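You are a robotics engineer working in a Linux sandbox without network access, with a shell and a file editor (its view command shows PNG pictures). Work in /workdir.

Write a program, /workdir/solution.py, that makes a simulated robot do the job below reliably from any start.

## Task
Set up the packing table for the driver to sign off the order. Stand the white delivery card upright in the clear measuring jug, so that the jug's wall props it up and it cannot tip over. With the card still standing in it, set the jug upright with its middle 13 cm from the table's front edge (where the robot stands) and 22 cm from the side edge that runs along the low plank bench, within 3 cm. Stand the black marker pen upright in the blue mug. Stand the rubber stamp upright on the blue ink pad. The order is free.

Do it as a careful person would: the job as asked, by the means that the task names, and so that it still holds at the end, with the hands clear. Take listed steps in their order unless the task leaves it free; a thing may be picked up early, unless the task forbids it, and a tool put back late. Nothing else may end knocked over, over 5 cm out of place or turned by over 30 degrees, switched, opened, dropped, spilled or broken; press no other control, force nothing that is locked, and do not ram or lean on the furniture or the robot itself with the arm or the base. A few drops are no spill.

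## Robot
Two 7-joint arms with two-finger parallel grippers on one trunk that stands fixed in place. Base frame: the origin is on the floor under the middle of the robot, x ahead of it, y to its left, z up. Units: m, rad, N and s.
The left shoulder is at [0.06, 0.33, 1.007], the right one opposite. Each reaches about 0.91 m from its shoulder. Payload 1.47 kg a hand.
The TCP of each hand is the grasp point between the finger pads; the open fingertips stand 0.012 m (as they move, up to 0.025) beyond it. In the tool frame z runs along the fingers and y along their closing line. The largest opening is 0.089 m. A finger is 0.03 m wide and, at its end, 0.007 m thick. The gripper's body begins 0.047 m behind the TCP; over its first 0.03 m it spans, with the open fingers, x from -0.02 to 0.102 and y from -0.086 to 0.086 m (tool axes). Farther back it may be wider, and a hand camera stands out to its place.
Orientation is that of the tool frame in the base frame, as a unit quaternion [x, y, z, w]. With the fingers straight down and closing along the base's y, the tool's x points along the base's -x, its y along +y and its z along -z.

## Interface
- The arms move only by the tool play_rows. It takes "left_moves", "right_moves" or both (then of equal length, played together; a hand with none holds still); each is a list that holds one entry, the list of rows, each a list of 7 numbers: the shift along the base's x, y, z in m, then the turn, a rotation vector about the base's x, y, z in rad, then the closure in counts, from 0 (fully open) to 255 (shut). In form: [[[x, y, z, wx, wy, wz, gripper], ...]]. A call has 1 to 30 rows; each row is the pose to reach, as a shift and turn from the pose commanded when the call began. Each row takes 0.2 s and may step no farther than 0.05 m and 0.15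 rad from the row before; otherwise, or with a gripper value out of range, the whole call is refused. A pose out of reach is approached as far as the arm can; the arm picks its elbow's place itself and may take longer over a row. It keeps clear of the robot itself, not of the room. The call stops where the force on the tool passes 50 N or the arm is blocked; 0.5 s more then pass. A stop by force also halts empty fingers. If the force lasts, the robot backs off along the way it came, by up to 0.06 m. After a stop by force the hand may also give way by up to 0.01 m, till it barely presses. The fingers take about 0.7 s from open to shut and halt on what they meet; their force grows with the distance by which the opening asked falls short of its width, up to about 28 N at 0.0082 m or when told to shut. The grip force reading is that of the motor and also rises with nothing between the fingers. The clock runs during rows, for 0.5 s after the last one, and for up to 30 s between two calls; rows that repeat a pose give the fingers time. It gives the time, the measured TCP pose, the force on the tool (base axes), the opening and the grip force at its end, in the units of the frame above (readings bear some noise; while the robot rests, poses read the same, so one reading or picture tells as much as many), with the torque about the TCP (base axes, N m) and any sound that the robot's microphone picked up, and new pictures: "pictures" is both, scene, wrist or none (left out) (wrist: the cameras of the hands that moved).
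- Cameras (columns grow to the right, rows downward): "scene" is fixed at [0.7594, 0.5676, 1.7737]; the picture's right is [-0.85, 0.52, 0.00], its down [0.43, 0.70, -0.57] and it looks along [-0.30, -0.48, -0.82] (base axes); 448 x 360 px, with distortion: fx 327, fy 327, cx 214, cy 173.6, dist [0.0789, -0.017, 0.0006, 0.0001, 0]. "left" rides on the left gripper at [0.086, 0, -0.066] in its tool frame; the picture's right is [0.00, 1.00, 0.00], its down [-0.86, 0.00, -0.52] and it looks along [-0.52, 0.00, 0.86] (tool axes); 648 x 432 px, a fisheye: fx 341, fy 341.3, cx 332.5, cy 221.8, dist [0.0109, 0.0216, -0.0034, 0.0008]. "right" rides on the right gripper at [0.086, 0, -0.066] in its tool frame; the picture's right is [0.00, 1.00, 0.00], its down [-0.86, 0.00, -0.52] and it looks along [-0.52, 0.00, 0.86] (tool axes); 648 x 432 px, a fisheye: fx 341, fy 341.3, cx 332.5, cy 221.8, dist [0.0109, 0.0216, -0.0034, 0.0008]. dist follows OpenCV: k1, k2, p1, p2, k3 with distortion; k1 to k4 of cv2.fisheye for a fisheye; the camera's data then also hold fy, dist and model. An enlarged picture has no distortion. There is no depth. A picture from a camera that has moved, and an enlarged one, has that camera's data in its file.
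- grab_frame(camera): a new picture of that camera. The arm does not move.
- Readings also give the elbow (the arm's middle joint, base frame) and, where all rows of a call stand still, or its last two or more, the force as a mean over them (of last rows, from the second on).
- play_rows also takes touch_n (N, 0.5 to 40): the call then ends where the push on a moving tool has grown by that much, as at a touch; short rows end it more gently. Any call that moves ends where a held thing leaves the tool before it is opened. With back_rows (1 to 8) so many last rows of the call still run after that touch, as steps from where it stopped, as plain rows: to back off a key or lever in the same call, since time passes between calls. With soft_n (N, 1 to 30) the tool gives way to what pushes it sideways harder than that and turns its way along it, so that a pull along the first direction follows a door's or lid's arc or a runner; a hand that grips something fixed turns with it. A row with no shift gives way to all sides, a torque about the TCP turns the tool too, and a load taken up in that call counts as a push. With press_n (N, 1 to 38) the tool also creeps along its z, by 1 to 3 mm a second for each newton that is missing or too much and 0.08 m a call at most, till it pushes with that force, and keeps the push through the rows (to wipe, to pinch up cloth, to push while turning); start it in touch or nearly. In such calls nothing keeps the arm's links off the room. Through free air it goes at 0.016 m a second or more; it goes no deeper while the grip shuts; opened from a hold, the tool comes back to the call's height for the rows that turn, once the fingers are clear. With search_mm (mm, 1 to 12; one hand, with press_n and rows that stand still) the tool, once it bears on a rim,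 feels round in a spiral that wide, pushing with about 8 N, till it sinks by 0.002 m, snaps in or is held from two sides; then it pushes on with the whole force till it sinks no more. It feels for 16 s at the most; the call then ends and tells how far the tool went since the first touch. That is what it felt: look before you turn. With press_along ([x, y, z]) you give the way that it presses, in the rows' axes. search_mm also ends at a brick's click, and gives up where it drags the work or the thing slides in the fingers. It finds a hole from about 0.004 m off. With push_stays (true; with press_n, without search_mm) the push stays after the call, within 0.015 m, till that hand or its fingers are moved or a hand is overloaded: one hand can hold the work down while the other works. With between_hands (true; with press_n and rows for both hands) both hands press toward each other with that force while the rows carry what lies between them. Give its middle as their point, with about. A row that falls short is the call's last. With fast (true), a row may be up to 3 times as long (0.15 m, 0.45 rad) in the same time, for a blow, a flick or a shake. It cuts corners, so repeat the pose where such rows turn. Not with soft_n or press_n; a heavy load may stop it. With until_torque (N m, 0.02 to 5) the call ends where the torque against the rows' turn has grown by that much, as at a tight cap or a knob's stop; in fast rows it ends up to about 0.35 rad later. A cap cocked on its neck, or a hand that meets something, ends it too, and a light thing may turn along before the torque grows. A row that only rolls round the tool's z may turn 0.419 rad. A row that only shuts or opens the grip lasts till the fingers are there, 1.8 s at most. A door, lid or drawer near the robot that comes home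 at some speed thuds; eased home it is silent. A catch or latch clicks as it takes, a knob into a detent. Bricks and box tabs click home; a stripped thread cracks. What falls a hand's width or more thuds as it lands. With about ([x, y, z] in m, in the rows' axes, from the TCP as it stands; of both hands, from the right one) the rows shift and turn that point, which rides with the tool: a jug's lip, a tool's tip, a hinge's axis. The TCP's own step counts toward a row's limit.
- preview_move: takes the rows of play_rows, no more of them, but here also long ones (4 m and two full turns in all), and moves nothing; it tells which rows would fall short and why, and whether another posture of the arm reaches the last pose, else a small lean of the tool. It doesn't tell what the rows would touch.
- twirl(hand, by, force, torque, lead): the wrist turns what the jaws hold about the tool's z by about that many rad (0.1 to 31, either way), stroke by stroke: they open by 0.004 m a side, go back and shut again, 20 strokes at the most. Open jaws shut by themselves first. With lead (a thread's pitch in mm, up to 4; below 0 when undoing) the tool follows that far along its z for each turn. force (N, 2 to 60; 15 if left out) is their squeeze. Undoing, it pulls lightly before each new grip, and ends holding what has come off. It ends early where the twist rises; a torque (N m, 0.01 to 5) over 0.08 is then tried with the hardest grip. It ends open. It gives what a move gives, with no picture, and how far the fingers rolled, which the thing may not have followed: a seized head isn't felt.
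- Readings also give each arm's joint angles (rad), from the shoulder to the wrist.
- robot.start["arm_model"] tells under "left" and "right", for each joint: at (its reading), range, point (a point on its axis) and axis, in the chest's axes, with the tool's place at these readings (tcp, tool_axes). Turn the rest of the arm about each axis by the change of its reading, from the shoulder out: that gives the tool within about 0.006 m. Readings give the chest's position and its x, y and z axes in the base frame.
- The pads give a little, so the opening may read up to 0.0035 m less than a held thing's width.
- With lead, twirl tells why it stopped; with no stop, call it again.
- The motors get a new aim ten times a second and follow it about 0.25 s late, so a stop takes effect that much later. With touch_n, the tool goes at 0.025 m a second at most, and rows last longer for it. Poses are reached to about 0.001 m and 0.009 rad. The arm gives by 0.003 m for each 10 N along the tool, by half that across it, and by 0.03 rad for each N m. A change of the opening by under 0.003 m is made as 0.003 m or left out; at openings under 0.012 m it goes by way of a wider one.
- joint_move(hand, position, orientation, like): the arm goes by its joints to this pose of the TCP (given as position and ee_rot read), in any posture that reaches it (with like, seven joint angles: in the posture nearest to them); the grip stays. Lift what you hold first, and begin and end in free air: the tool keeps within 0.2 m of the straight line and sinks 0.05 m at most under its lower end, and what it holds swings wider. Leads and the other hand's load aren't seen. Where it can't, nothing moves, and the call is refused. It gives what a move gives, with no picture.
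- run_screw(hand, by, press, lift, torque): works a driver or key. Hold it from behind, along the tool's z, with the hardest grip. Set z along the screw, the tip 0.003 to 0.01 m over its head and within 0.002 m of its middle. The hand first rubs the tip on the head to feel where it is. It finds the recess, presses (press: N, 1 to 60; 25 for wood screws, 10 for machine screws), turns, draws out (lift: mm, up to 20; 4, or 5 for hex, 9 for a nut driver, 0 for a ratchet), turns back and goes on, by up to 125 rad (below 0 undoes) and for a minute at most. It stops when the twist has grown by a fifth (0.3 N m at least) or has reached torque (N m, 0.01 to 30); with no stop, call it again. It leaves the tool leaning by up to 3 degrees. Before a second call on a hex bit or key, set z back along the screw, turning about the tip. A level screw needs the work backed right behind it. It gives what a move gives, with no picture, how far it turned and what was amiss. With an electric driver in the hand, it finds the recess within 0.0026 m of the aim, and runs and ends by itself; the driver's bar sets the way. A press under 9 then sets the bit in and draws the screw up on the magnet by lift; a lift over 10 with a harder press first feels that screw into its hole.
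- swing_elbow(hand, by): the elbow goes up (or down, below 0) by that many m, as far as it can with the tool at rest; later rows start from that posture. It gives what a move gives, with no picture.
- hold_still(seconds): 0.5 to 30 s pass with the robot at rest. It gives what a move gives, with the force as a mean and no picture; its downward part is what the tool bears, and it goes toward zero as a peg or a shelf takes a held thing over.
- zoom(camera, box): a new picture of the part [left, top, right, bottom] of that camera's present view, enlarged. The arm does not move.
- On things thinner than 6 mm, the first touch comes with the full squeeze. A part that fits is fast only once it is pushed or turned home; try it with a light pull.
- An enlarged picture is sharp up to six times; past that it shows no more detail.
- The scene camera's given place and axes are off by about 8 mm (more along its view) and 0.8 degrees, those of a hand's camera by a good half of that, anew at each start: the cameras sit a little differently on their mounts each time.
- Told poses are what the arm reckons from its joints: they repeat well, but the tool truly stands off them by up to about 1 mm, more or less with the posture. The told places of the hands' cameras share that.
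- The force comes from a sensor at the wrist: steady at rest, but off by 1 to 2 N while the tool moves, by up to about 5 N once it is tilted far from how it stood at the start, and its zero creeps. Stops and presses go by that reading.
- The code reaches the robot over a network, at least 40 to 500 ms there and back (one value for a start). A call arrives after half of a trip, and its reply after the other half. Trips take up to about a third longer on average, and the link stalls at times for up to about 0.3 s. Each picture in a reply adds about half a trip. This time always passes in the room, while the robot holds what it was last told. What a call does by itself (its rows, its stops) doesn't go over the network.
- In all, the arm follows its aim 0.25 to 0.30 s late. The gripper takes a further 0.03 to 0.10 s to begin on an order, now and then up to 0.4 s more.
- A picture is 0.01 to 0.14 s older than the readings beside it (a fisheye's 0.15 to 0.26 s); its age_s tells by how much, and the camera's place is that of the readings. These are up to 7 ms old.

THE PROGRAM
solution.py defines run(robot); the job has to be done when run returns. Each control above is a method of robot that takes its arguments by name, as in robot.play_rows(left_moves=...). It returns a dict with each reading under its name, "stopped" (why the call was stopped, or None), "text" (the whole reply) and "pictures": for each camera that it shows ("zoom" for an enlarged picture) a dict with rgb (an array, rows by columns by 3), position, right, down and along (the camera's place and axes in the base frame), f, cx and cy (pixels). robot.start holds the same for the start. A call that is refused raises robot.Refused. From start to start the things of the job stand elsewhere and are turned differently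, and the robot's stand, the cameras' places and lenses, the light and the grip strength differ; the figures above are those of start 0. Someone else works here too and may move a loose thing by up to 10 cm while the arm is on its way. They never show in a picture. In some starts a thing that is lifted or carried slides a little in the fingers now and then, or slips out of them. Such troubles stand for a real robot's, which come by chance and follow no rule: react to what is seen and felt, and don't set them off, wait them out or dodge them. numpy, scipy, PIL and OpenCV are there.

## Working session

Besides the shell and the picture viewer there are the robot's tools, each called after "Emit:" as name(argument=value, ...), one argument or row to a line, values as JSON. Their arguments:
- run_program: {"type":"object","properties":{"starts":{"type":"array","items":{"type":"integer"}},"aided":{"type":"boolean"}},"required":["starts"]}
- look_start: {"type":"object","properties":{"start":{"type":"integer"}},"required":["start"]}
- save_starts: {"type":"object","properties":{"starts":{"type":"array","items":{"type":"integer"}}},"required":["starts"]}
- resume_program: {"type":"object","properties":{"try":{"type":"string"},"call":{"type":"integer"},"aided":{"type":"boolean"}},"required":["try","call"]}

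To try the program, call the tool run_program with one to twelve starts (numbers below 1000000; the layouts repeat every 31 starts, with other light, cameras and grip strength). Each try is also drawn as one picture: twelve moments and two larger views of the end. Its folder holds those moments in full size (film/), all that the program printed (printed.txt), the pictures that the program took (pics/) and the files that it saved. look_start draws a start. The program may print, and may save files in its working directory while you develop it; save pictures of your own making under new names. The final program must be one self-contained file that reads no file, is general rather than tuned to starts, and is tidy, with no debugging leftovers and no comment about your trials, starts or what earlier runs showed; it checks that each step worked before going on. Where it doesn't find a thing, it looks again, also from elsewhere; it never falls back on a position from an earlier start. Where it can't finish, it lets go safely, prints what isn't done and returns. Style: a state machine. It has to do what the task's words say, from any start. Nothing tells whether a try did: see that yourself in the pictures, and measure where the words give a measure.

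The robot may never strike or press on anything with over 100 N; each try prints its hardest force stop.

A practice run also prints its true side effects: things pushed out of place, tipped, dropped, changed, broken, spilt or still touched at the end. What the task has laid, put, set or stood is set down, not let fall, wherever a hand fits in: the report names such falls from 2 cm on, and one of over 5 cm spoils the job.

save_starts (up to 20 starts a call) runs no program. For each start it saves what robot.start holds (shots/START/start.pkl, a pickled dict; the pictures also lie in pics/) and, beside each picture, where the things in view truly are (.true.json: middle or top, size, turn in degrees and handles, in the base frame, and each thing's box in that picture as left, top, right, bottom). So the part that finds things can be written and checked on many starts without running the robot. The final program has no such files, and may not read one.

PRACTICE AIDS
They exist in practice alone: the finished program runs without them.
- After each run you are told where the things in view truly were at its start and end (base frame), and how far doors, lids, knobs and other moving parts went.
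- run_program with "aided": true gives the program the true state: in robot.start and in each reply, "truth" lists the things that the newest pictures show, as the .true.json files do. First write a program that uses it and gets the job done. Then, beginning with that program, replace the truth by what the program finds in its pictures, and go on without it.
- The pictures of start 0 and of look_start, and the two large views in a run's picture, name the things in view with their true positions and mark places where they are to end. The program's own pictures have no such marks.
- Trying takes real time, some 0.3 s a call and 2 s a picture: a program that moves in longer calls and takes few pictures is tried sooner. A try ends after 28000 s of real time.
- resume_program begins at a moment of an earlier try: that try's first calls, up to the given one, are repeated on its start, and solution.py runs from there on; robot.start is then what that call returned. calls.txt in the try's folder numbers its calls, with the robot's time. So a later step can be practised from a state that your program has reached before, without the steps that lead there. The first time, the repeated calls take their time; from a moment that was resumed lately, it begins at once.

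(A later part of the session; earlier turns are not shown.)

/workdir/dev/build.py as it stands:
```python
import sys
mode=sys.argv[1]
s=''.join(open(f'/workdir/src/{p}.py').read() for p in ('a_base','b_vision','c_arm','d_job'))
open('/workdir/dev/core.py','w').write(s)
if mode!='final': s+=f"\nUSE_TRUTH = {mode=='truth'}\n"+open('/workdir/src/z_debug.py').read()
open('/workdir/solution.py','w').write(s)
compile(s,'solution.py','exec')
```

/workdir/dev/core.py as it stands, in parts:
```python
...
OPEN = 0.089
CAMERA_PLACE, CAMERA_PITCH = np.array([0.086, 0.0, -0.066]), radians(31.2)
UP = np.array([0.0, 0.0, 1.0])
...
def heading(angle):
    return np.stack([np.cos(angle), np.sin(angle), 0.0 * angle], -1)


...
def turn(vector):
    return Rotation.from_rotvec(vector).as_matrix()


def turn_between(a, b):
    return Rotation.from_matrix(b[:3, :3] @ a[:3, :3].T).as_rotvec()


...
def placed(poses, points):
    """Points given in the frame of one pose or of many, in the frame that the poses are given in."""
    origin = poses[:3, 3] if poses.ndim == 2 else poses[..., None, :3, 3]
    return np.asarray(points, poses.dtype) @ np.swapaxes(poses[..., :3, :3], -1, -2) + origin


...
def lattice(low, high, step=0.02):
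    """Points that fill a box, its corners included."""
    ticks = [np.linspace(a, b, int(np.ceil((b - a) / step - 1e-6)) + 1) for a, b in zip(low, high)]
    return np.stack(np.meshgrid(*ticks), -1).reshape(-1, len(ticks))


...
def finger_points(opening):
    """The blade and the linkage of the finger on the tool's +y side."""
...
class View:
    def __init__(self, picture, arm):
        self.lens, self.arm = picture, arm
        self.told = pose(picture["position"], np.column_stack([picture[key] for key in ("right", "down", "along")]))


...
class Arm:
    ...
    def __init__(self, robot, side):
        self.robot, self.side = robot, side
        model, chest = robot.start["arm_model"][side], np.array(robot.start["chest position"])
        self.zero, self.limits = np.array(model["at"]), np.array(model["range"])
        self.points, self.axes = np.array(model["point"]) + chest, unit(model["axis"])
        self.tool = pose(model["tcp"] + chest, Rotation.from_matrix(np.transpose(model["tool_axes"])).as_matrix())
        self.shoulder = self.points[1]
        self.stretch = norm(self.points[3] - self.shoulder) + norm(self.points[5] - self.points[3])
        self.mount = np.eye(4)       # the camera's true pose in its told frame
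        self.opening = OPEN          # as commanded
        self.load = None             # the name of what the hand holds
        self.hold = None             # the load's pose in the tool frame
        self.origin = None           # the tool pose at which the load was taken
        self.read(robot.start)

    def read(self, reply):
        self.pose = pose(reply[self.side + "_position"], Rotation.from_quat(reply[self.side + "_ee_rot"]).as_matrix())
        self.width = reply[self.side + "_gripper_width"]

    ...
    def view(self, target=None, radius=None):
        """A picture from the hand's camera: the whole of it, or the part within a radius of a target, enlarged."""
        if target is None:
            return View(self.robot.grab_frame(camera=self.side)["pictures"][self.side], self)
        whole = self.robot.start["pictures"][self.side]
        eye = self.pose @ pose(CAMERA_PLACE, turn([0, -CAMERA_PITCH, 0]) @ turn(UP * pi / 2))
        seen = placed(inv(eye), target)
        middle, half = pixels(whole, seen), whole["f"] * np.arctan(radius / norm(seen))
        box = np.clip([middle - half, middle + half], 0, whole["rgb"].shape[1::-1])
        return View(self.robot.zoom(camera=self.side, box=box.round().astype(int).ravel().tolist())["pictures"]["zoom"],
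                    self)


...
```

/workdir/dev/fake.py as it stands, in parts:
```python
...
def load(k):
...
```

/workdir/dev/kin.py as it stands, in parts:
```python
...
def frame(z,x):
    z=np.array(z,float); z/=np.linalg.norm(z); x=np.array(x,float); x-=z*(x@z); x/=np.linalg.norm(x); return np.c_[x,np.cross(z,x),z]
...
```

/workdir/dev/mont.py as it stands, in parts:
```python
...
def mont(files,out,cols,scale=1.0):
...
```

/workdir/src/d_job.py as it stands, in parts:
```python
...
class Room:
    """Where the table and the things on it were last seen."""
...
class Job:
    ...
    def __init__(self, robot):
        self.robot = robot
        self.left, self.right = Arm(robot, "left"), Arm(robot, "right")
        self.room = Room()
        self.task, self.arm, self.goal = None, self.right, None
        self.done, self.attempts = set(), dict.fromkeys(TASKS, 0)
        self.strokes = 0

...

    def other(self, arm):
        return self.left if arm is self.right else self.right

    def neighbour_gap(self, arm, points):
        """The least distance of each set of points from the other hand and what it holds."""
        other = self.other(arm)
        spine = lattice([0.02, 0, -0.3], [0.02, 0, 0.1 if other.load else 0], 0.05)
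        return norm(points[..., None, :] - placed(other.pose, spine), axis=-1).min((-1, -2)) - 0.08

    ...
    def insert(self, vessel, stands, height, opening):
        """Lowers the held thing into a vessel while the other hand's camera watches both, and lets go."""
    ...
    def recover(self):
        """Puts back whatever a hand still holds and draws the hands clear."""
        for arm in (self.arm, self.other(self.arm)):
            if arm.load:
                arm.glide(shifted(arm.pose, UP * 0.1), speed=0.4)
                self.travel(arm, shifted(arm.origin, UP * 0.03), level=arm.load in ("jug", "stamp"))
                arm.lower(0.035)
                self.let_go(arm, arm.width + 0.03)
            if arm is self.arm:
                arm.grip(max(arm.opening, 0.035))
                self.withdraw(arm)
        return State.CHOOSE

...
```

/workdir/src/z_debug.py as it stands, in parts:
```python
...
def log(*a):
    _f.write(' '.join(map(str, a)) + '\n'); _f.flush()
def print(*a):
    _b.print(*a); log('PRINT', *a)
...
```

Emit:
run_program(
  starts=[7,8,9,10,11,12],
  aided=true,
)

```text
start 7: the program ran to its end; ended at 265 s after 115 calls; force stops 0; side effects: none; picture: runs/009_start7/film.png
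truly, at the start (base frame, m): delivery card middle [0.555, -0.24, 0.821], turned -101.0 degrees; measuring jug middle [0.584, -0.011, 0.892], turned -90.0 degrees; packing table front top [0.585, 0.2, 0.82], turned -90.0 degrees; marker pen middle [0.559, 0.158, 0.829], turned 178.0 degrees; mug middle [0.638, 0.23, 0.867], turned 0.0 degrees; rubber stamp middle [0.508, 0.276, 0.859], turned -61.0 degrees; ink pad top [0.589, 0.415, 0.834], turned -47.0 degrees
truly, at the end (base frame, m): delivery card middle [0.6, -0.342, 0.885], turned -44.0 degrees; measuring jug middle [0.582, -0.34, 0.892], turned -91.0 degrees; packing table front top [0.585, 0.2, 0.82], turned -90.0 degrees; marker pen middle [0.623, 0.224, 0.895], turned -39.0 degrees; mug middle [0.638, 0.23, 0.867], turned 0.0 degrees; rubber stamp middle [0.59, 0.416, 0.873], turned -46.0 degrees; ink pad top [0.589, 0.415, 0.834], turned -47.0 degrees; ink pad middle [0.615, 0.44, 0.828], turned -47.0 degrees
truly, parts that move: green stapler cover turns from 4 (shut) to 125 (open) degrees: 4.5 at the start, 4.5 to 4.5 on the way, 4.5 at the end; green stapler magazine turns from 14 (shut) to 0 (open) degrees: 14 at the start, 14 to 14 on the way, 14 at the end; black stapler magazine turns from 14 (shut) to 0 (open) degrees: 14 at the start, 14 to 14 on the way, 14 at the end; staple drawer slides from 0 (shut) to 300 (open) mm: 0 at the start, 0 to 0 on the way, 0 at the end; black stapler cover turns from 4 (shut) to 125 (open) degrees: 4.5 at the start, 4.5 to 4.5 on the way, 4.5 at the end

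start 8: the program ran to its end; ended at 256 s after 113 calls; force stops 0; side effects: none; picture: runs/009_start8/film.png
truly, at the start (base frame, m): delivery card middle [0.603, -0.302, 0.821], turned 133.0 degrees; measuring jug middle [0.659, -0.045, 0.892], turned -90.0 degrees; packing table front top [0.635, 0.15, 0.82], turned -90.0 degrees; marker pen middle [0.527, 0.132, 0.829], turned -114.0 degrees; mug middle [0.669, 0.192, 0.867], turned -21.0 degrees; rubber stamp middle [0.637, 0.33, 0.859], turned 78.0 degrees; ink pad top [0.636, 0.479, 0.834], turned 82.0 degrees
truly, at the end (base frame, m): delivery card middle [0.641, -0.397, 0.885], turned -67.0 degrees; measuring jug middle [0.631, -0.389, 0.892], turned -90.0 degrees; packing table front top [0.635, 0.15, 0.82], turned -90.0 degrees; marker pen middle [0.669, 0.188, 0.894], turned -28.0 degrees; mug middle [0.669, 0.192, 0.867], turned -21.0 degrees; rubber stamp middle [0.636, 0.479, 0.873], turned 81.0 degrees; ink pad top [0.636, 0.479, 0.834], turned 82.0 degrees; ink pad middle [0.6, 0.484, 0.828], turned 82.0 degrees
truly, parts that move: green stapler cover turns from 4 (shut) to 125 (open) degrees: 4.5 at the start, 4.5 to 4.5 on the way, 4.5 at the end; green stapler magazine turns from 14 (shut) to 0 (open) degrees: 14 at the start, 14 to 14 on the way, 14 at the end; black stapler magazine turns from 14 (shut) to 0 (open) degrees: 14 at the start, 14 to 14 on the way, 14 at the end; staple drawer slides from 0 (shut) to 300 (open) mm: 0 at the start, 0 to 0 on the way, 0 at the end; black stapler cover turns from 4 (shut) to 125 (open) degrees: 4.5 at the start, 4.5 to 4.5 on the way, 4.5 at the end

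start 9: the program ran to its end; ended at 382 s after 173 calls; force stops 0; side effects: stamp tipped; picture: runs/009_start9/film.png
truly, at the start (base frame, m): delivery card middle [0.601, -0.147, 0.821], turned 15.0 degrees; measuring jug middle [0.636, 0.008, 0.892], turned -90.0 degrees; packing table front top [0.635, 0.15, 0.82], turned -90.0 degrees; marker pen middle [0.54, 0.108, 0.829], turned -86.0 degrees; mug middle [0.688, 0.18, 0.867], turned 0.0 degrees; rubber stamp middle [0.598, 0.48, 0.859], turned 1.0 degrees; ink pad top [0.682, 0.369, 0.834], turned 97.0 degrees
truly, at the end (base frame, m): delivery card middle [0.643, -0.395, 0.885], turned 122.0 degrees; measuring jug middle [0.63, -0.39, 0.892], turned -90.0 degrees; packing table front top [0.635, 0.15, 0.82], turned -90.0 degrees; marker pen middle [0.654, 0.189, 0.892], turned 138.0 degrees; mug middle [0.688, 0.18, 0.867], turned 0.0 degrees; rubber stamp middle [0.575, 0.59, 0.836], turned 123.0 degrees; ink pad top [0.682, 0.369, 0.834], turned 97.0 degrees
truly, parts that move: green stapler cover turns from 4 (shut) to 125 (open) degrees: 4.5 at the start, 4.5 to 4.5 on the way, 4.5 at the end; green stapler magazine turns from 14 (shut) to 0 (open) degrees: 14 at the start, 14 to 14 on the way, 14 at the end; black stapler magazine turns from 14 (shut) to 0 (open) degrees: 14 at the start, 14 to 14 on the way, 14 at the end; staple drawer slides from 0 (shut) to 300 (open) mm: 0 at the start, 0 to 0 on the way, 0 at the end; black stapler cover turns from 4 (shut) to 125 (open) degrees: 4.5 at the start, 4.5 to 4.5 on the way, 4.5 at the end
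SET_STAMP: the stamp slipped out of the fingers
PICK_STAMP: the fingers did not close on the stamp
PICK_STAMP: the fingers did not close on the stamp
PICK_STAMP: the fingers did not close on the stamp
PICK_STAMP: the fingers did not close on the stamp
PICK_STAMP: the fingers did not close on the stamp
Not done: the stamp standing on the ink pad

start 10: the program ran to its end; ended at 357 s after 130 calls; force stops 0; side effects: none; picture: runs/009_start10/film.png
truly, at the start (base frame, m): delivery card middle [0.579, -0.337, 0.821], turned -94.0 degrees; measuring jug middle [0.613, -0.08, 0.892], turned -90.0 degrees; packing table front top [0.585, 0.1, 0.82], turned -90.0 degrees; marker pen middle [0.494, 0.008, 0.829], turned 86.0 degrees; mug middle [0.605, 0.103, 0.867], turned 84.0 degrees; rubber stamp middle [0.565, 0.424, 0.859], turned 14.0 degrees; ink pad top [0.662, 0.266, 0.834], turned 11.0 degrees
truly, at the end (base frame, m): delivery card middle [0.593, -0.447, 0.885], turned 117.0 degrees; measuring jug middle [0.581, -0.439, 0.892], turned -90.0 degrees; packing table front top [0.585, 0.1, 0.82], turned -90.0 degrees; marker pen middle [0.62, 0.072, 0.894], turned 149.0 degrees; mug middle [0.605, 0.103, 0.867], turned 84.0 degrees; rubber stamp middle [0.662, 0.261, 0.873], turned 9.0 degrees; ink pad top [0.662, 0.266, 0.834], turned 11.0 degrees
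truly, parts that move: green stapler cover turns from 4 (shut) to 125 (open) degrees: 4.5 at the start, 4.5 to 4.5 on the way, 4.5 at the end; green stapler magazine turns from 14 (shut) to 0 (open) degrees: 14 at the start, 14 to 14 on the way, 14 at the end; black stapler magazine turns from 14 (shut) to 0 (open) degrees: 14 at the start, 14 to 14 on the way, 14 at the end; staple drawer slides from 0 (shut) to 300 (open) mm: 0 at the start, 0 to 0 on the way, 0 at the end; black stapler cover turns from 4 (shut) to 125 (open) degrees: 4.5 at the start, 4.5 to 4.5 on the way, 4.5 at the end
SLIDE_CARD: the card is no longer where it was

start 11: the program ran to its end; ended at 255 s after 112 calls; force stops 0; side effects: none; picture: runs/009_start11/film.png
truly, at the start (base frame, m): delivery card middle [0.568, -0.182, 0.821], turned 152.0 degrees; measuring jug middle [0.603, 0.067, 0.892], turned -90.0 degrees; packing table front top [0.585, 0.2, 0.82], turned -90.0 degrees; marker pen middle [0.493, 0.088, 0.829], turned 71.0 degrees; mug middle [0.641, 0.235, 0.867], turned -95.0 degrees; rubber stamp middle [0.665, 0.328, 0.859], turned -6.0 degrees; ink pad top [0.576, 0.477, 0.834], turned -130.0 degrees
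truly, at the end (base frame, m): delivery card middle [0.596, -0.345, 0.885], turned -50.0 degrees; measuring jug middle [0.58, -0.341, 0.892], turned -90.0 degrees; packing table front top [0.585, 0.2, 0.82], turned -90.0 degrees; marker pen middle [0.656, 0.238, 0.894], turned -48.0 degrees; mug middle [0.641, 0.235, 0.867], turned -95.0 degrees; rubber stamp middle [0.576, 0.477, 0.873], turned 50.0 degrees; ink pad top [0.576, 0.477, 0.834], turned -130.0 degrees; ink pad middle [0.604, 0.454, 0.828], turned -130.0 degrees
truly, parts that move: green stapler cover turns from 4 (shut) to 125 (open) degrees: 4.5 at the start, 4.5 to 4.5 on the way, 4.5 at the end; green stapler magazine turns from 14 (shut) to 0 (open) degrees: 14 at the start, 14 to 14 on the way, 14 at the end; black stapler magazine turns from 14 (shut) to 0 (open) degrees: 14 at the start, 14 to 14 on the way, 14 at the end; staple drawer slides from 0 (shut) to 300 (open) mm: 0 at the start, 0 to 0 on the way, 0 at the end; black stapler cover turns from 4 (shut) to 125 (open) degrees: 4.5 at the start, 4.5 to 4.5 on the way, 4.5 at the end

start 12: the program ran to its end; ended at 274 s after 115 calls; force stops 0; side effects: none; picture: runs/009_start12/film.png
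truly, at the start (base frame, m): delivery card middle [0.663, -0.366, 0.821], turned 38.0 degrees; measuring jug middle [0.724, -0.079, 0.892], turned -90.0 degrees; packing table front top [0.685, 0.1, 0.82], turned -90.0 degrees; marker pen middle [0.571, -0.01, 0.829], turned -107.0 degrees; mug middle [0.719, 0.164, 0.867], turned 8.0 degrees; rubber stamp middle [0.585, 0.187, 0.859], turned -74.0 degrees; ink pad top [0.652, 0.326, 0.834], turned -33.0 degrees
truly, at the end (base frame, m): delivery card middle [0.678, -0.449, 0.885], turned 82.0 degrees; measuring jug middle [0.675, -0.438, 0.892], turned -120.0 degrees; packing table front top [0.685, 0.1, 0.82], turned -90.0 degrees; marker pen middle [0.712, 0.145, 0.894], turned -52.0 degrees; mug middle [0.719, 0.164, 0.867], turned 8.0 degrees; rubber stamp middle [0.652, 0.326, 0.873], turned -33.0 degrees; ink pad top [0.652, 0.326, 0.834], turned -33.0 degrees
truly, parts that move: green stapler cover turns from 4 (shut) to 125 (open) degrees: 4.5 at the start, 4.5 to 4.5 on the way, 4.5 at the end; green stapler magazine turns from 14 (shut) to 0 (open) degrees: 14 at the start, 14 to 14 on the way, 14 at the end; black stapler magazine turns from 14 (shut) to 0 (open) degrees: 14 at the start, 14 to 14 on the way, 14 at the end; staple drawer slides from 0 (shut) to 300 (open) mm: 0 at the start, 0 to 0 on the way, 0 at the end; black stapler cover turns from 4 (shut) to 125 (open) degrees: 4.5 at the start, 4.5 to 4.5 on the way, 4.5 at the end
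```

```bash
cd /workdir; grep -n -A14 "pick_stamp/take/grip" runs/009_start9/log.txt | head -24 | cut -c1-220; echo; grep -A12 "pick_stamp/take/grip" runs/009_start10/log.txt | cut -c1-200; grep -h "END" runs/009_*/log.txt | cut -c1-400
```

```text
109:80 185.9 l [0.598, 0.4799, 0.8861] w 0.0312 F [0.5, -0.1, 0.1] pick_stamp/take/grip  
110-81 187.7 l [0.5982, 0.4799, 0.8986] w 0.0312 F [0.1, 0.1, -0.7] pick_stamp/move  
111-      * stamp [0.598, 0.48, 0.872] 1.0 0 [0.832, 0.911]
112-82 190.1 l [0.6201, 0.452, 0.9526] w 0.0 F [0.5, 0.7, -0.3] set_stamp/put/travel/move stopped in row 9 (left hand): the held thing left the tool; the commanded pose is now the measured one 
113-      * stamp [0.576, 0.589, 0.836] 120.0 89 [0.819, 0.852]
114-PRINT SET_STAMP: the stamp slipped out of the fingers
115-83 191.5 l [0.6201, 0.4516, 0.9526] w 0.0348 F [0.3, 0.3, -0.2] recover/grip  
116-      * stamp [0.575, 0.59, 0.836] 123.0 89 [0.819, 0.852]
117-84 193.8 l [0.6207, 0.4521, 1.0225] w 0.0348 F [0.4, 0.3, -0.2] recover/withdraw  
118-85 196.3 l [0.6285, 0.3648, 1.0201] w 0.0888 F [-0.6, -0.2, 0.8] pick_stamp/locate/look_down/face/travel/move  
119-86 PIC pick_stamp/locate
120-87 199.7 l [0.3303, 0.431, 1.1465] w 0.0888 F [-0.3, -0.8, 0.3] pick_stamp/locate/sweep/work_with/park/travel/move  
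121-88 202.7 r [0.5919, -0.4431, 1.1063] w 0.0888 F [0.1, 0.5, -0.4] pick_stamp/locate/sweep/look_down/face/travel/move  
122-89 PIC pick_stamp/locate/sweep
123-90 205.9 r [0.5771, -0.2395, 1.1066] w 0.0888 F [0.4, 0.4, -0.8] pick_stamp/locate/sweep/look_down/face/travel/move  
--
138:104 232.4 l [0.5754, 0.5901, 0.8854] w 0.0 F [0.2, 0.1, -0.1] pick_stamp/take/grip  
139:105 233.8 l [0.5753, 0.59, 0.8854] w 0.06 F [0.2, 0.1, -0.1] pick_stamp/take/grip  
140-PRINT PICK_STAMP: the fingers did not close on the stamp
141-106 234.8 l [0.5754, 0.59, 0.8854] w 0.06 F [0.2, 0.0, -0.1] recover/grip  
142-107 237.1 l [0.5757, 0.5898, 0.9558] w 0.06 F [0.1, 0.1, 0.0] recover/withdraw  
143-108 242.0 l [0.6291, 0.3654, 1.019] w 0.0888 F [-0.5, -0.2, 0.4] pick_stamp/locate/look_down/face/travel/move  
144-109 PIC pick_stamp/locate
145-110 244.9 l [0.5275, 0.5666, 1.0047] w 0.0888 F [-0.1, -0.3, 0.2] pick_stamp/locate/look_down/face/travel/move  

99 272.9 l [0.5651, 0.4247, 0.886] w 0.0313 F [0.0, 0.7, 0.1] pick_stamp/take/grip  
      * stamp [0.565, 0.425, 0.859] 14.0 1 [0.82, 0.898]
100 275.3 l [0.5648, 0.4247, 0.8981] w 0.0313 F [0.2, 0.4, -0.5] pick_stamp/move  
      * stamp [0.564, 0.425, 0.871] 14.0 1 [0.832, 0.91]
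101 279.4 l [0.6622, 0.2661, 0.9121] w 0.0313 F [-0.1, 0.7, -0.3] set_stamp/put/travel/move  
      * stamp [0.662, 0.264, 0.886] 9.0 4 [0.846, 0.926]
102 PIC set_stamp/put
103 282.3 l [0.6624, 0.2662, 0.9073] w 0.0313 F [-0.1, 0.7, -0.4] set_stamp/put/set_down/move  
      * stamp [0.662, 0.265, 0.881] 9.0 4 [0.841, 0.922]
104 284.6 l [0.6623, 0.2658, 0.8997] w 0.0313 F [0.2, 0.5, 0.2] set_stamp/put/set_down/lower stopped in row 6 (left hand): the force on the tool changed by as much as was asked; the commanded pose now
      * stamp [0.662, 0.264, 0.874] 9.0 4 [0.834, 0.914]
105 286.3 l [0.6623, 0.2658, 0.8997] w 0.0604 F [0.0, 0.5, 0.0] set_stamp/put/let_go/grip  
      * stamp [0.662, 0.261, 0.873] 9.0 0 [0.834, 0.912]
END {'card': ([0.593, -0.447, 0.885], 117.0, 76), 'jug': ([0.581, -0.439, 0.892], -90.0, 0), 'table': ([0.585, 0.1, 0.82], -90.0, None), 'pen': ([0.62, 0.072, 0.894], 149.0, 78), 'mug': ([0.605, 0.103, 0.867], 84.0, 0), 'stamp': ([0.662, 0.261, 0.873], 9.0, 0), 'pad': ([0.662, 0.266, 0.834], 11.0, None)} cpu 6
END {'card': ([0.596, -0.345, 0.885], -50.0, 75), 'jug': ([0.58, -0.341, 0.892], -90.0, 0), 'table': ([0.585, 0.2, 0.82], -90.0, None), 'pen': ([0.656, 0.238, 0.894], -48.0, 74), 'mug': ([0.641, 0.235, 0.867], -95.0, 0), 'stamp': ([0.576, 0.477, 0.873], 50.0, 0), 'pad': ([0.576, 0.477, 0.834], -130.0, None)} cpu 6
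END {'card': ([0.678, -0.449, 0.885], 82.0, 75), 'jug': ([0.675, -0.438, 0.892], -120.0, 0), 'table': ([0.685, 0.1, 0.82], -90.0, None), 'pen': ([0.712, 0.145, 0.894], -52.0, 76), 'mug': ([0.719, 0.164, 0.867], 8.0, 0), 'stamp': ([0.652, 0.326, 0.873], -33.0, 0), 'pad': ([0.652, 0.326, 0.834], -33.0, None)} cpu 6
END {'card': ([0.6, -0.342, 0.885], -44.0, 76), 'jug': ([0.582, -0.34, 0.892], -91.0, 0), 'table': ([0.585, 0.2, 0.82], -90.0, None), 'pen': ([0.622, 0.224, 0.895], -139.0, 90), 'mug': ([0.638, 0.23, 0.867], 0.0, 0), 'stamp': ([0.59, 0.416, 0.873], -46.0, 0), 'pad': ([0.589, 0.415, 0.834], -47.0, None)} cpu 6
END {'card': ([0.641, -0.397, 0.885], -67.0, 75), 'jug': ([0.631, -0.389, 0.892], -90.0, 0), 'table': ([0.635, 0.15, 0.82], -90.0, None), 'pen': ([0.669, 0.188, 0.894], -28.0, 77), 'mug': ([0.669, 0.192, 0.867], -21.0, 0), 'stamp': ([0.636, 0.479, 0.873], 81.0, 0), 'pad': ([0.636, 0.479, 0.834], 82.0, None)} cpu 6
END {'card': ([0.643, -0.395, 0.885], 122.0, 75), 'jug': ([0.63, -0.39, 0.892], -90.0, 0), 'table': ([0.635, 0.15, 0.82], -90.0, None), 'pen': ([0.654, 0.189, 0.892], 138.0, 108), 'mug': ([0.688, 0.18, 0.867], 0.0, 0), 'stamp': ([0.575, 0.59, 0.836], 123.0, 89), 'pad': ([0.682, 0.369, 0.834], 97.0, None)} cpu 8
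```

View /workdir/runs/009_start9/film.png

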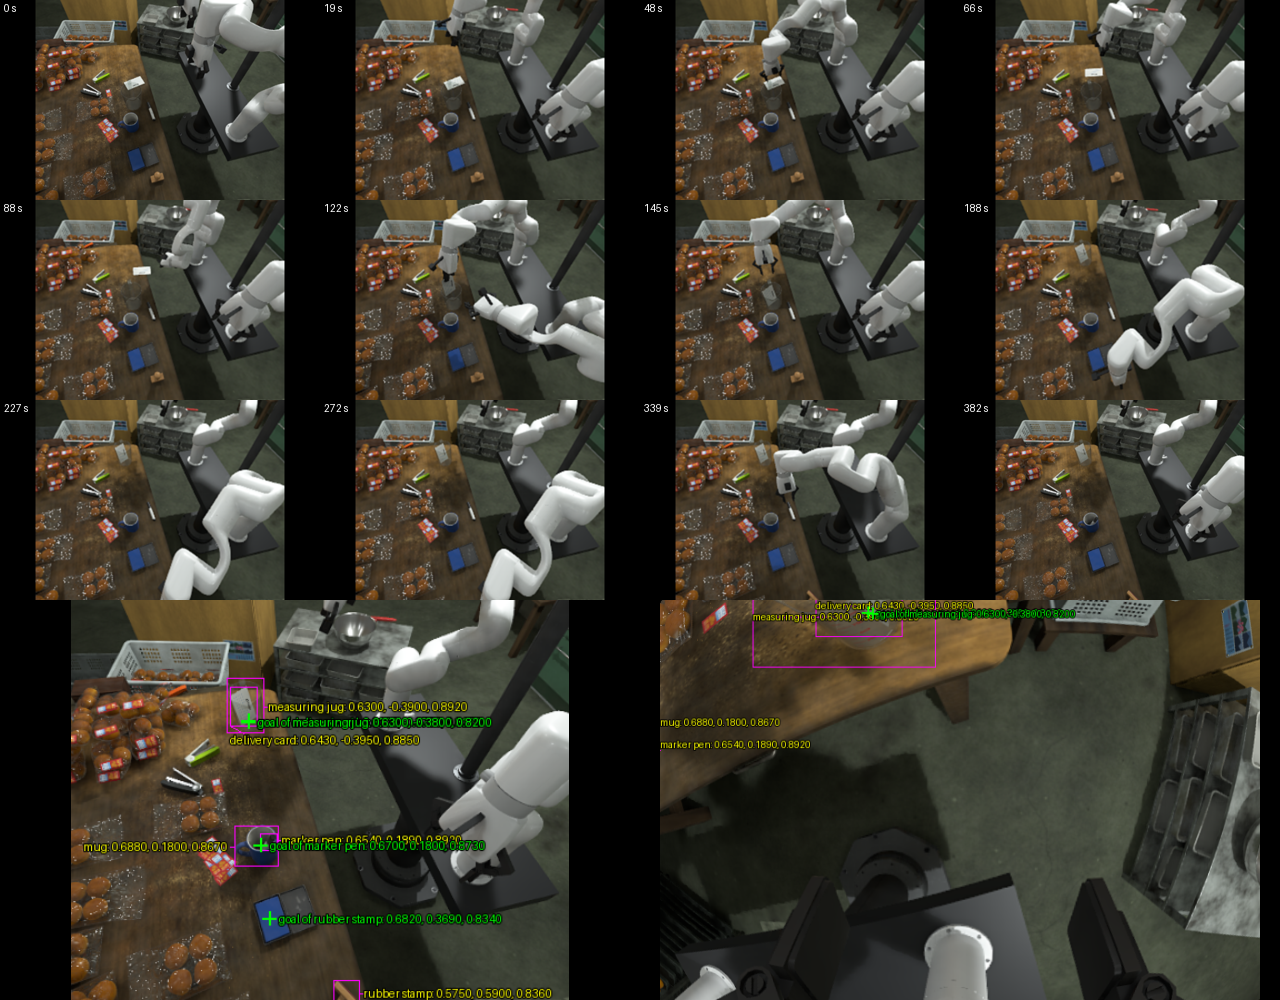

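```bash
cd /workdir && cat > dev/data.py <<'E'
import json,glob,cv2,numpy as np,os
def pic(f):
    d=json.load(open(f[:-4]+'.json')); d['rgb']=cv2.imread(f)[...,::-1].copy(); return d
def run(r):
    r=f'/workdir/runs/{r}'; fs=sorted(f for f in glob.glob(r+'/pics/*.png') if not os.path.basename(f).startswith('000_'))
    L=[json.loads(l) for l in open(r+'/views.jsonl')]
    for d,f in zip(L,fs): d['file']=f
    return L
E
cat runs/009_start9/pics/000_left.json | head -c 700; echo; python3 - <<'E'
import sys; sys.path.insert(0,'dev')
import data,mont,json
fs=[]
for s in (7,8,9,10,11,12):
    L=data.run(f'009_start{s}')
    fs+=[[d for d in L if d['ctx']=='pick_stamp/locate'][1]['file'],[d for d in L if d['ctx']=='pick_jug/locate'][0]['file'],[d for d in L if d['ctx']=='stand_card/insert/watch'][1]['file']]
L=data.run('009_start9'); x=[d['file'] for d in L if d['ctx']=='pick_stamp/locate']; fs+=[x[4],x[5]]
print(open(fs[0][:-4]+'.json').read()[:600])
mont.mont(fs,'view/a.png',6,0.48)
E
```

```text
{"position": [0.2665, 0.1707, 1.2807], "right": [0.0007, 1.0, 0.0018], "down": [0.8555, -0.0016, 0.5177], "along": [0.5177, 0.0012, -0.8555], "f": 341.0, "cx": 332.5, "cy": 221.8, "fy": 341.3, "dist": [0.0109, 0.0216, -0.0034, 0.0008], "model": "fisheye", "age_s": 0.214}
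{"position": [0.5086, 0.277, 1.1007], "right": [-0.1133, -0.9935, -0.0007], "down": [-0.9837, 0.112, 0.141], "along": [-0.1401, 0.0167, -0.99], "f": 566.8, "cx": 321.4, "cy": 433.3, "age_s": 0.202}
```

View /workdir/view/a.png

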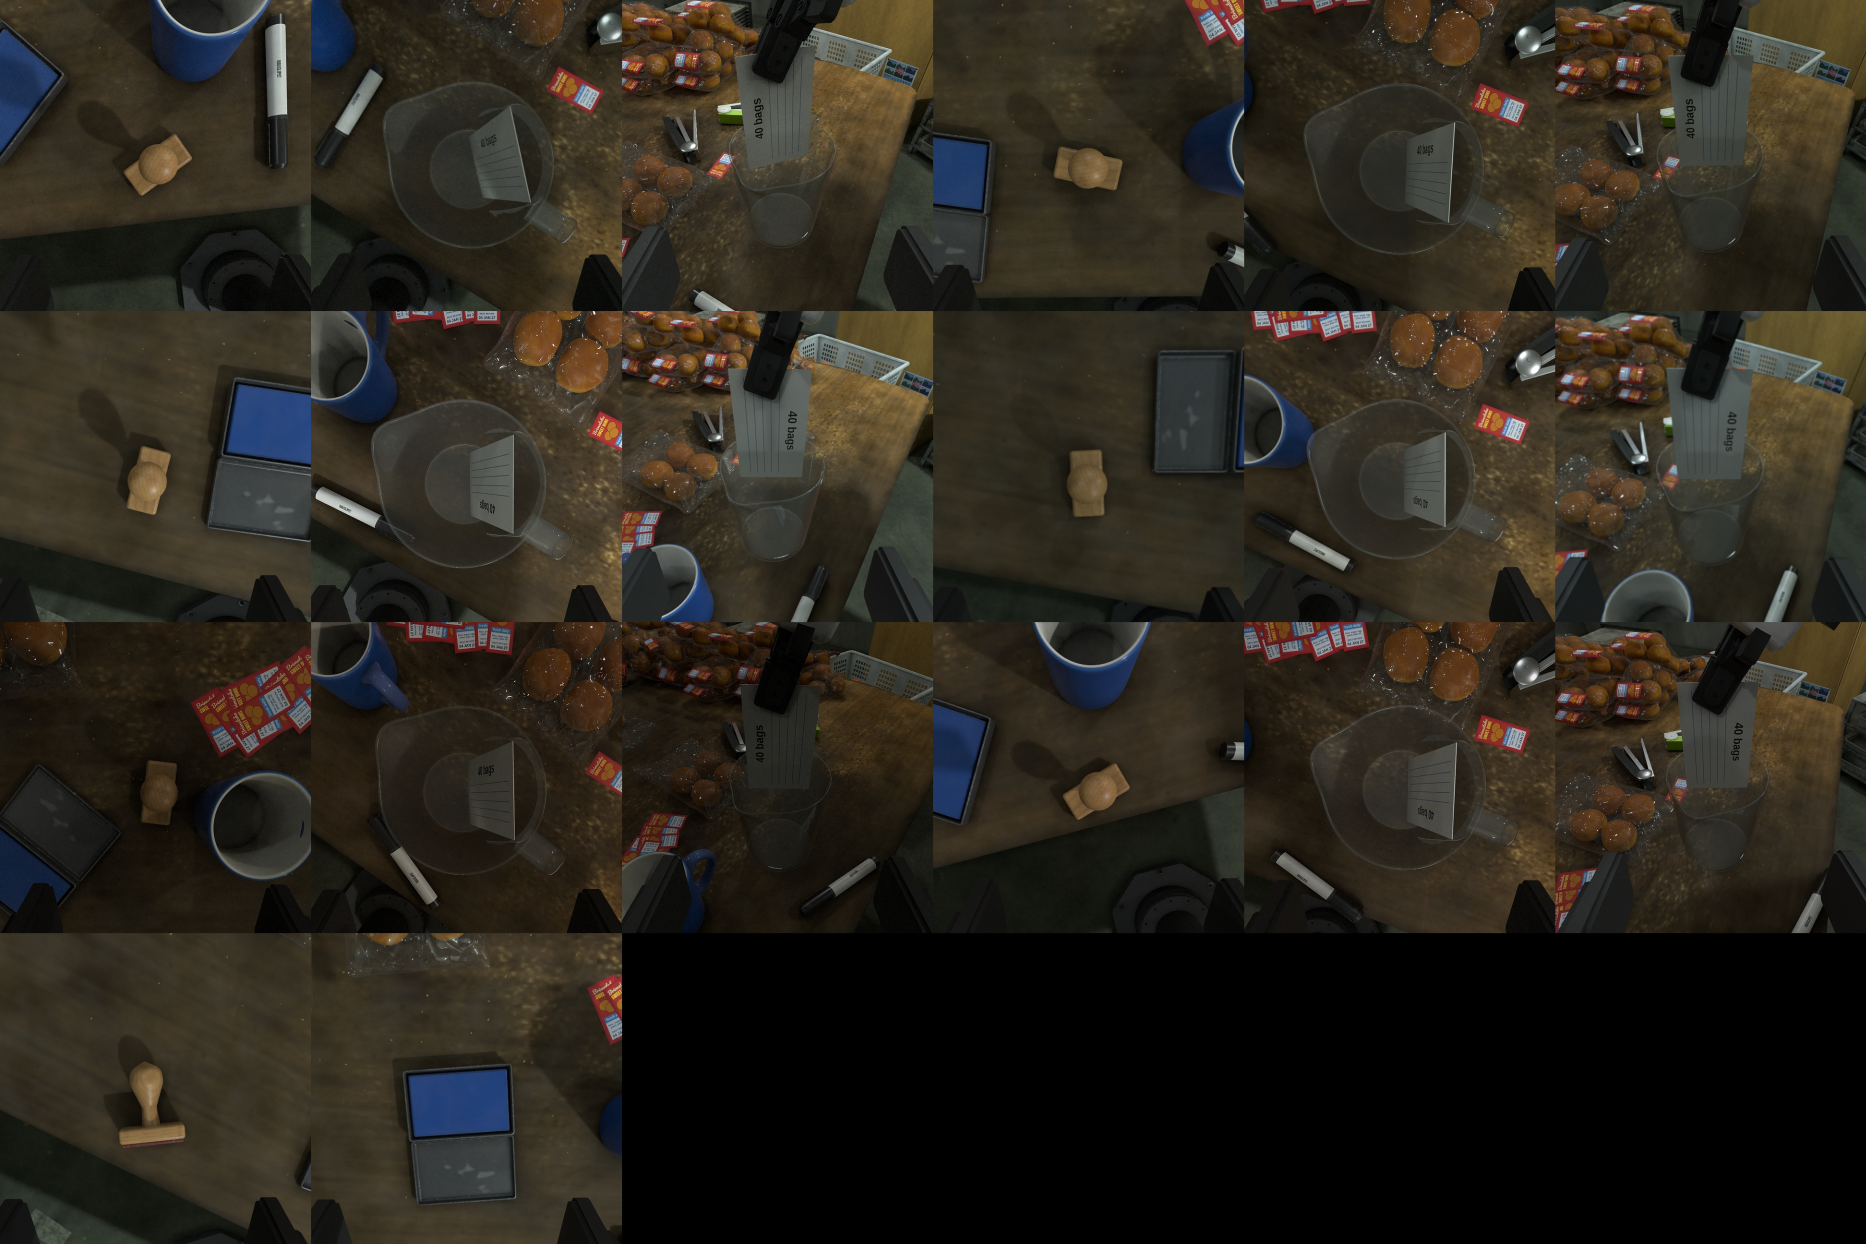

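```bash
cd /workdir && cat > src/b_vision.py <<'E'


# ---------------------------------------------------------------------------------------------------- pictures

def pixels(lens, seen):
    """Where points given in a camera's frame fall in its picture."""
    x, y, z = seen[..., 0], seen[..., 1], seen[..., 2]
    if lens.get("model") == "fisheye":
        radius = np.hypot(x, y) + 1e-9
        angle = np.arctan2(radius, z)
        square, (k1, k2, k3, k4) = angle * angle, map(float, lens["dist"])
        scale = angle * (1 + square * (k1 + square * (k2 + square * (k3 + square * k4)))) / radius
    else:
        scale = 1 / np.maximum(z, 1e-3)
    return np.stack([lens["cx"] + lens["f"] * x * scale, lens["cy"] + lens.get("fy", lens["f"]) * y * scale], -1)


class View:
    """A hand camera's picture without distortion, as a pyramid of four layers: the logarithms of red, green and
    blue, and a weight that is zero wherever the picture ends or a hand hides the scene."""

    def __init__(self, picture, arm, hands):
        self.arm = arm
        self.told = pose(picture["position"], np.column_stack([picture[key] for key in ("right", "down", "along")]))
        self.lens = {key: float(picture[key]) for key in ("f", "cx", "cy")}
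        colour = np.log(picture["rgb"].astype(np.float32) + 10)
        weight = np.ones(colour.shape[:2], np.float32)
        if picture.get("model") == "fisheye":
            self.lens.update(cx=480.0, cy=300.0)
            rays = np.dstack([*np.meshgrid(np.arange(-480, 480), np.arange(-300, 300)), np.full((600, 960), picture["f"])])
            source = pixels(picture, rays).astype(np.float32)
            colour = cv2.remap(colour, source, None, cv2.INTER_LINEAR, borderMode=cv2.BORDER_REPLICATE)
            weight = cv2.remap(weight, source, None, cv2.INTER_NEAREST)
        for hand in hands:
            blade, linkage = finger_points(hand.width)
            knuckle = np.vstack([linkage, blade[blade[:, 2] == blade[:, 2].min()], [0, 0, -0.07]])
            parts = [part * [1, side, 1] for part in (blade, knuckle) for side in (1, -1)]
            for part in parts + ([] if hand is arm else [lattice([-0.04, -0.055, -0.2], [0.04, 0.055, -0.07])]):
                seen = placed(inv(self.pose) @ hand.pose, part)
                if seen[:, 2].min() > 0.01:
                    hull = cv2.convexHull(pixels(self.lens, seen).astype(np.int32))
                    cv2.fillConvexPoly(weight, hull, 0)
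                    cv2.polylines(weight, [hull], True, 0, 14)
        self.levels = [np.dstack([cv2.GaussianBlur(colour, (0, 0), 0.7), weight])]
        for _ in range(5):
            self.levels.append(cv2.pyrDown(self.levels[-1]))

    @property
    def pose(self):
        return self.told @ self.arm.mount

    def sample(self, seen, level=0):
        """The layers at rows of points given in the camera's frame."""
        spots = (pixels(self.lens, seen) / 2 ** level).astype(np.float32)
        return cv2.remap(self.levels[level], spots, None, cv2.INTER_LINEAR)


def calibrate(views, table):
    """Corrects the mounts of the cameras so that the table's grain falls on the same places in all the views."""
    step = 0.00125
    x, y = np.meshgrid(np.arange(0.0, 0.32, step), np.arange(0.0, 1.3, step))
    top = placed(table, np.dstack([x, y, 0 * x]))
    grains, masks = [], []
    for view in views:
        layers = view.sample(placed(inv(view.pose), top))
        grey = layers[..., :3].mean(-1)
        grain = cv2.GaussianBlur(grey, (0, 0), 1) - cv2.GaussianBlur(grey, (0, 0), 6)
        grain /= np.sqrt(cv2.GaussianBlur(grain * grain, (0, 0), 8)) + 0.01
        grains.append(np.clip(128 + 45 * grain, 0, 255).astype(np.uint8))
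        masks.append(cv2.erode((layers[..., 3] > 0.99).astype(np.uint8), np.ones((31, 31))))
    matches = []
    for a, b in combinations(range(len(views)), 2):
        here = cv2.goodFeaturesToTrack(grains[a], 150, 0.05, 12, mask=masks[a] & masks[b], blockSize=15)
        if here is None:
            continue
        there = cv2.calcOpticalFlowPyrLK(grains[a], grains[b], here, None, winSize=(25, 25), maxLevel=2)[0]
        alike = [np.corrcoef(cv2.getRectSubPix(grains[a], (25, 25), p).ravel(),
                             cv2.getRectSubPix(grains[b], (25, 25), q).ravel())[0, 1] > 0.75
                 for p, q in zip(here[:, 0].tolist(), there[:, 0].tolist())]
        matches.append([(views[i], placed(inv(views[i].pose) @ table, np.pad(spots[alike, 0] * step, ((0, 0), (0, 1)))))
                        for i, spots in ((a, here), (b, there))])
    arms = list(dict.fromkeys(view.arm for view in views))

    def on_top(view, rays):
        eye = inv(table) @ view.pose
        rays = rays @ eye[:3, :3].T
        return eye[:2, 3] - rays[:, :2] / rays[:, 2:] * eye[2, 3]

    def misfits(numbers):
        for arm, (shift, twist) in zip(arms, numbers.reshape(-1, 2, 3)):
            arm.mount = pose(0.004 * shift, turn(0.007 * twist))
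        return np.concatenate([0.7 * numbers] + [(on_top(*a) - on_top(*b)).ravel() / 0.0007 for a, b in matches])

    numbers = least_squares(misfits, np.zeros(6 * len(arms)), loss="soft_l1").x
    return misfits(least_squares(misfits, numbers, loss="cauchy").x)
E
python3 - <<'E'
p='/workdir/src/c_arm.py'; s=open(p).read()
s=s.replace('''        self.mount = np.eye(4)       # the camera's true pose in its told frame
''','''        self.other = None            # the other arm
        self.mount = np.eye(4)       # the camera's true pose in its told frame
''')
s=s.replace('''            return View(self.robot.grab_frame(camera=self.side)["pictures"][self.side], self)''','''            return View(self.robot.grab_frame(camera=self.side)["pictures"][self.side], self)''')
open(p,'w').write(s)
p='/workdir/src/b_vision.py'; s=open(p).read()
s=s.replace("def __init__(self, picture, arm, hands):","def __init__(self, picture, arm):").replace("for hand in hands:","for hand in (arm, arm.other):")
open(p,'w').write(s)
p='/workdir/src/d_job.py'; s=open(p).read()
s=s.replace('''    def other(self, arm):
        return self.left if arm is self.right else self.right

''','').replace("self.other(self.arm)","self.arm.other").replace("self.other(arm)","arm.other")
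s=s.replace('''        self.room = Room()
''','''        self.left.other, self.right.other = self.right, self.left
        self.room = Room()
''')
open(p,'w').write(s)
E
python3 dev/build.py truth
cat >> dev/data.py <<'E'
import core as C
from core import *
np.set_printoptions(precision=4,suppress=True,linewidth=200)
def tpose(T,n):
    t=T[n]; c=np.array(t.get('centre',t.get('top'))); y=radians(t['yaw'])
    if n=='table': return pose(c-[.135,.75,0])
    c=c-dict(jug=.015,mug=.019).get(n,0)*heading(y)
    if n in('jug','mug','stamp'): c[2]=t['foot_top_z'][0]
    return pose(c,turn(UP*y))
class A: pass
class Run:
    def __init__(s,r):
        s.name=r; s.L=run(r); s.arms={}
        for k in('left','right'): a=s.arms[k]=A(); a.mount=np.eye(4); a.side=k
        s.arms['left'].other=s.arms['right']; s.arms['right'].other=s.arms['left']
        s.table=tpose(s.L[0]['truth'],'table')
        f=f'/workdir/runs/{r}/mount.npy'
        if os.path.exists(f): s.arms['left'].mount,s.arms['right'].mount=np.load(f)
    def start(s):
        V=[]; P={k:pic(f'/workdir/runs/{s.name}/pics/000_{k}.png') for k in s.arms}
        for k,a in s.arms.items():
            p=P[k]; a.width=OPEN; a.pose=pose(p['position'],np.column_stack([p['right'],p['down'],p['along']]))@inv(pose(CAMERA_PLACE,turn([0,-CAMERA_PITCH,0])@turn(UP*pi/2)))
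        return [View(P[k],a) for k,a in s.arms.items()]
    def view(s,d):
        for k,a in s.arms.items():
            x=d['arms'][k]; a.pose=np.array(x['pose']); a.width=x['width']; a.load=x['load']; a.hold=None if x['hold'] is None else np.array(x['hold'])
        return View(pic(d['file']),s.arms[d['side']])
    def where(s,ctx): return [d for d in s.L if d['ctx']==ctx]
    def sweep(s): return [s.view(d) for d in s.where('survey/sweep')]
def runs(pat='*'): return sorted((os.path.basename(os.path.dirname(f)) for f in glob.glob(f'/workdir/runs/{pat}/views.jsonl') if os.path.getsize(f)),key=lambda r:(r[:3],int(r.split('start')[1])))
def show(v,gain=1.0):
    im=(np.exp(v.levels[0][...,:3])-10); im=im*gain*(.55+.45*v.levels[0][...,3:]); return np.ascontiguousarray((255*np.clip(im/255,0,1)**.7).astype(np.uint8)[...,::-1])
E
cat > dev/t_cal.py <<'E'
import sys,time; sys.path.insert(0,'/workdir/dev')
from data import *
for r in runs(sys.argv[1] if len(sys.argv)>1 else '*'):
    R=Run(r)
    for a in R.arms.values(): a.mount=np.eye(4)
    V=R.start()+R.sweep(); t=time.time()
    for it in range(2):
        e=calibrate(V,R.table)[12:]*.7
        print(r,it,len(e)//2,'med %.2f in %.2f'%(np.median(np.abs(e)),(np.abs(e)<1).mean()),*[np.r_[a.mount[:3,3]*1e3,np.degrees(turn_between(np.eye(4),a.mount))].round(2) for a in R.arms.values()],'%.1fs'%(time.time()-t))
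    np.save(f'/workdir/runs/{r}/mount.npy',[R.arms['left'].mount,R.arms['right'].mount])
E
export OMP_NUM_THREADS=1; python3 dev/t_cal.py
```

```text
Traceback (most recent call last):
  File "/workdir/dev/t_cal.py", line 4, in <module>
    R=Run(r)
  File "/workdir/dev/data.py", line 21, in __init__
    s.name=r; s.L=run(r); s.arms={}
                  ~~~^^^
  File "/workdir/dev/core.py", line 963, in run
    Job(robot).run()
    ~~~^^^^^^^
  File "/workdir/dev/core.py", line 490, in __init__
    self.left, self.right = Arm(robot, "left"), Arm(robot, "right")
                            ~~~^^^^^^^^^^^^^^^
  File "/workdir/dev/core.py", line 256, in __init__
    model, chest = robot.start["arm_model"][side], np.array(robot.start["chest position"])
                   ^^^^^^^^^^^
AttributeError: 'str' object has no attribute 'start'
```

```bash
cd /workdir && sed -i 's/^def run(r):/def listing(r):/; s/s.L=run(r)/s.L=listing(r)/' dev/data.py && export OMP_NUM_THREADS=1; python3 dev/t_cal.py
```

```text
008_start2 0 1613 med 0.42 in 0.79 [-4.89  0.23  1.12 -0.55  0.31 -0.54] [ 3.54  1.83  1.18 -0.3   0.69 -0.09] 0.6s
008_start2 1 1917 med 0.45 in 0.80 [-5.41  0.34  1.25 -0.55  0.36 -0.59] [ 3.78  1.43  1.19 -0.35  0.68 -0.09] 1.1s
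009_start7 0 1246 med 0.49 in 0.74 [-0.03  4.67  2.32 -0.07 -0.28  0.1 ] [-2.24  3.27 -3.78  0.26 -0.18 -0.19] 0.5s
009_start7 1 1283 med 0.47 in 0.76 [-0.07  4.59  2.25 -0.08 -0.27  0.1 ] [-2.25  3.18 -3.79  0.25 -0.17 -0.18] 1.1s
009_start8 0 1939 med 0.39 in 0.84 [1.01 1.49 4.87 0.05 0.15 0.44] [0.8  0.55 2.42 0.25 0.08 0.24] 0.5s
009_start8 1 1937 med 0.40 in 0.85 [1.02 1.55 4.88 0.05 0.14 0.44] [0.7  0.62 2.47 0.26 0.09 0.24] 1.0s
009_start9 0 1700 med 0.41 in 0.82 [ 6.63 -1.24 -2.54 -0.33  0.29  0.28] [ 4.97 -4.01 -1.24  0.17 -0.25  0.04] 0.5s
009_start9 1 1858 med 0.42 in 0.81 [ 6.51 -1.4  -2.65 -0.35  0.3   0.29] [ 5.07 -3.89 -1.21  0.19 -0.26  0.04] 1.1s
009_start10 0 1800 med 0.35 in 0.85 [ 1.89 -2.68  5.85  0.09 -0.09 -0.05] [  2.22   1.75 -17.35   0.05   0.19   0.09] 0.5s
009_start10 1 1963 med 0.34 in 0.86 [ 1.97 -2.59  5.93  0.1  -0.1  -0.04] [  2.33   1.84 -17.41   0.06   0.18   0.09] 1.1s
009_start11 0 1142 med 0.34 in 0.84 [-0.74  0.38 -6.93  0.08 -0.12 -0.29] [ 0.9   0.11  0.44  0.07  0.76 -0.02] 0.7s
009_start11 1 1201 med 0.34 in 0.85 [-0.74  0.56 -6.91  0.1  -0.12 -0.29] [ 0.81  0.03  0.41  0.06  0.77 -0.02] 1.2s
009_start12 0 1850 med 0.39 in 0.83 [-7.03  2.17 -5.69  0.26  0.23  0.3 ] [-3.09  2.03 -4.99 -0.12  0.28 -0.06] 0.6s
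009_start12 1 1870 med 0.39 in 0.85 [-7.04  2.28 -5.7   0.27  0.23  0.3 ] [-3.14  2.01 -5.01 -0.12  0.28 -0.06] 1.2s
```

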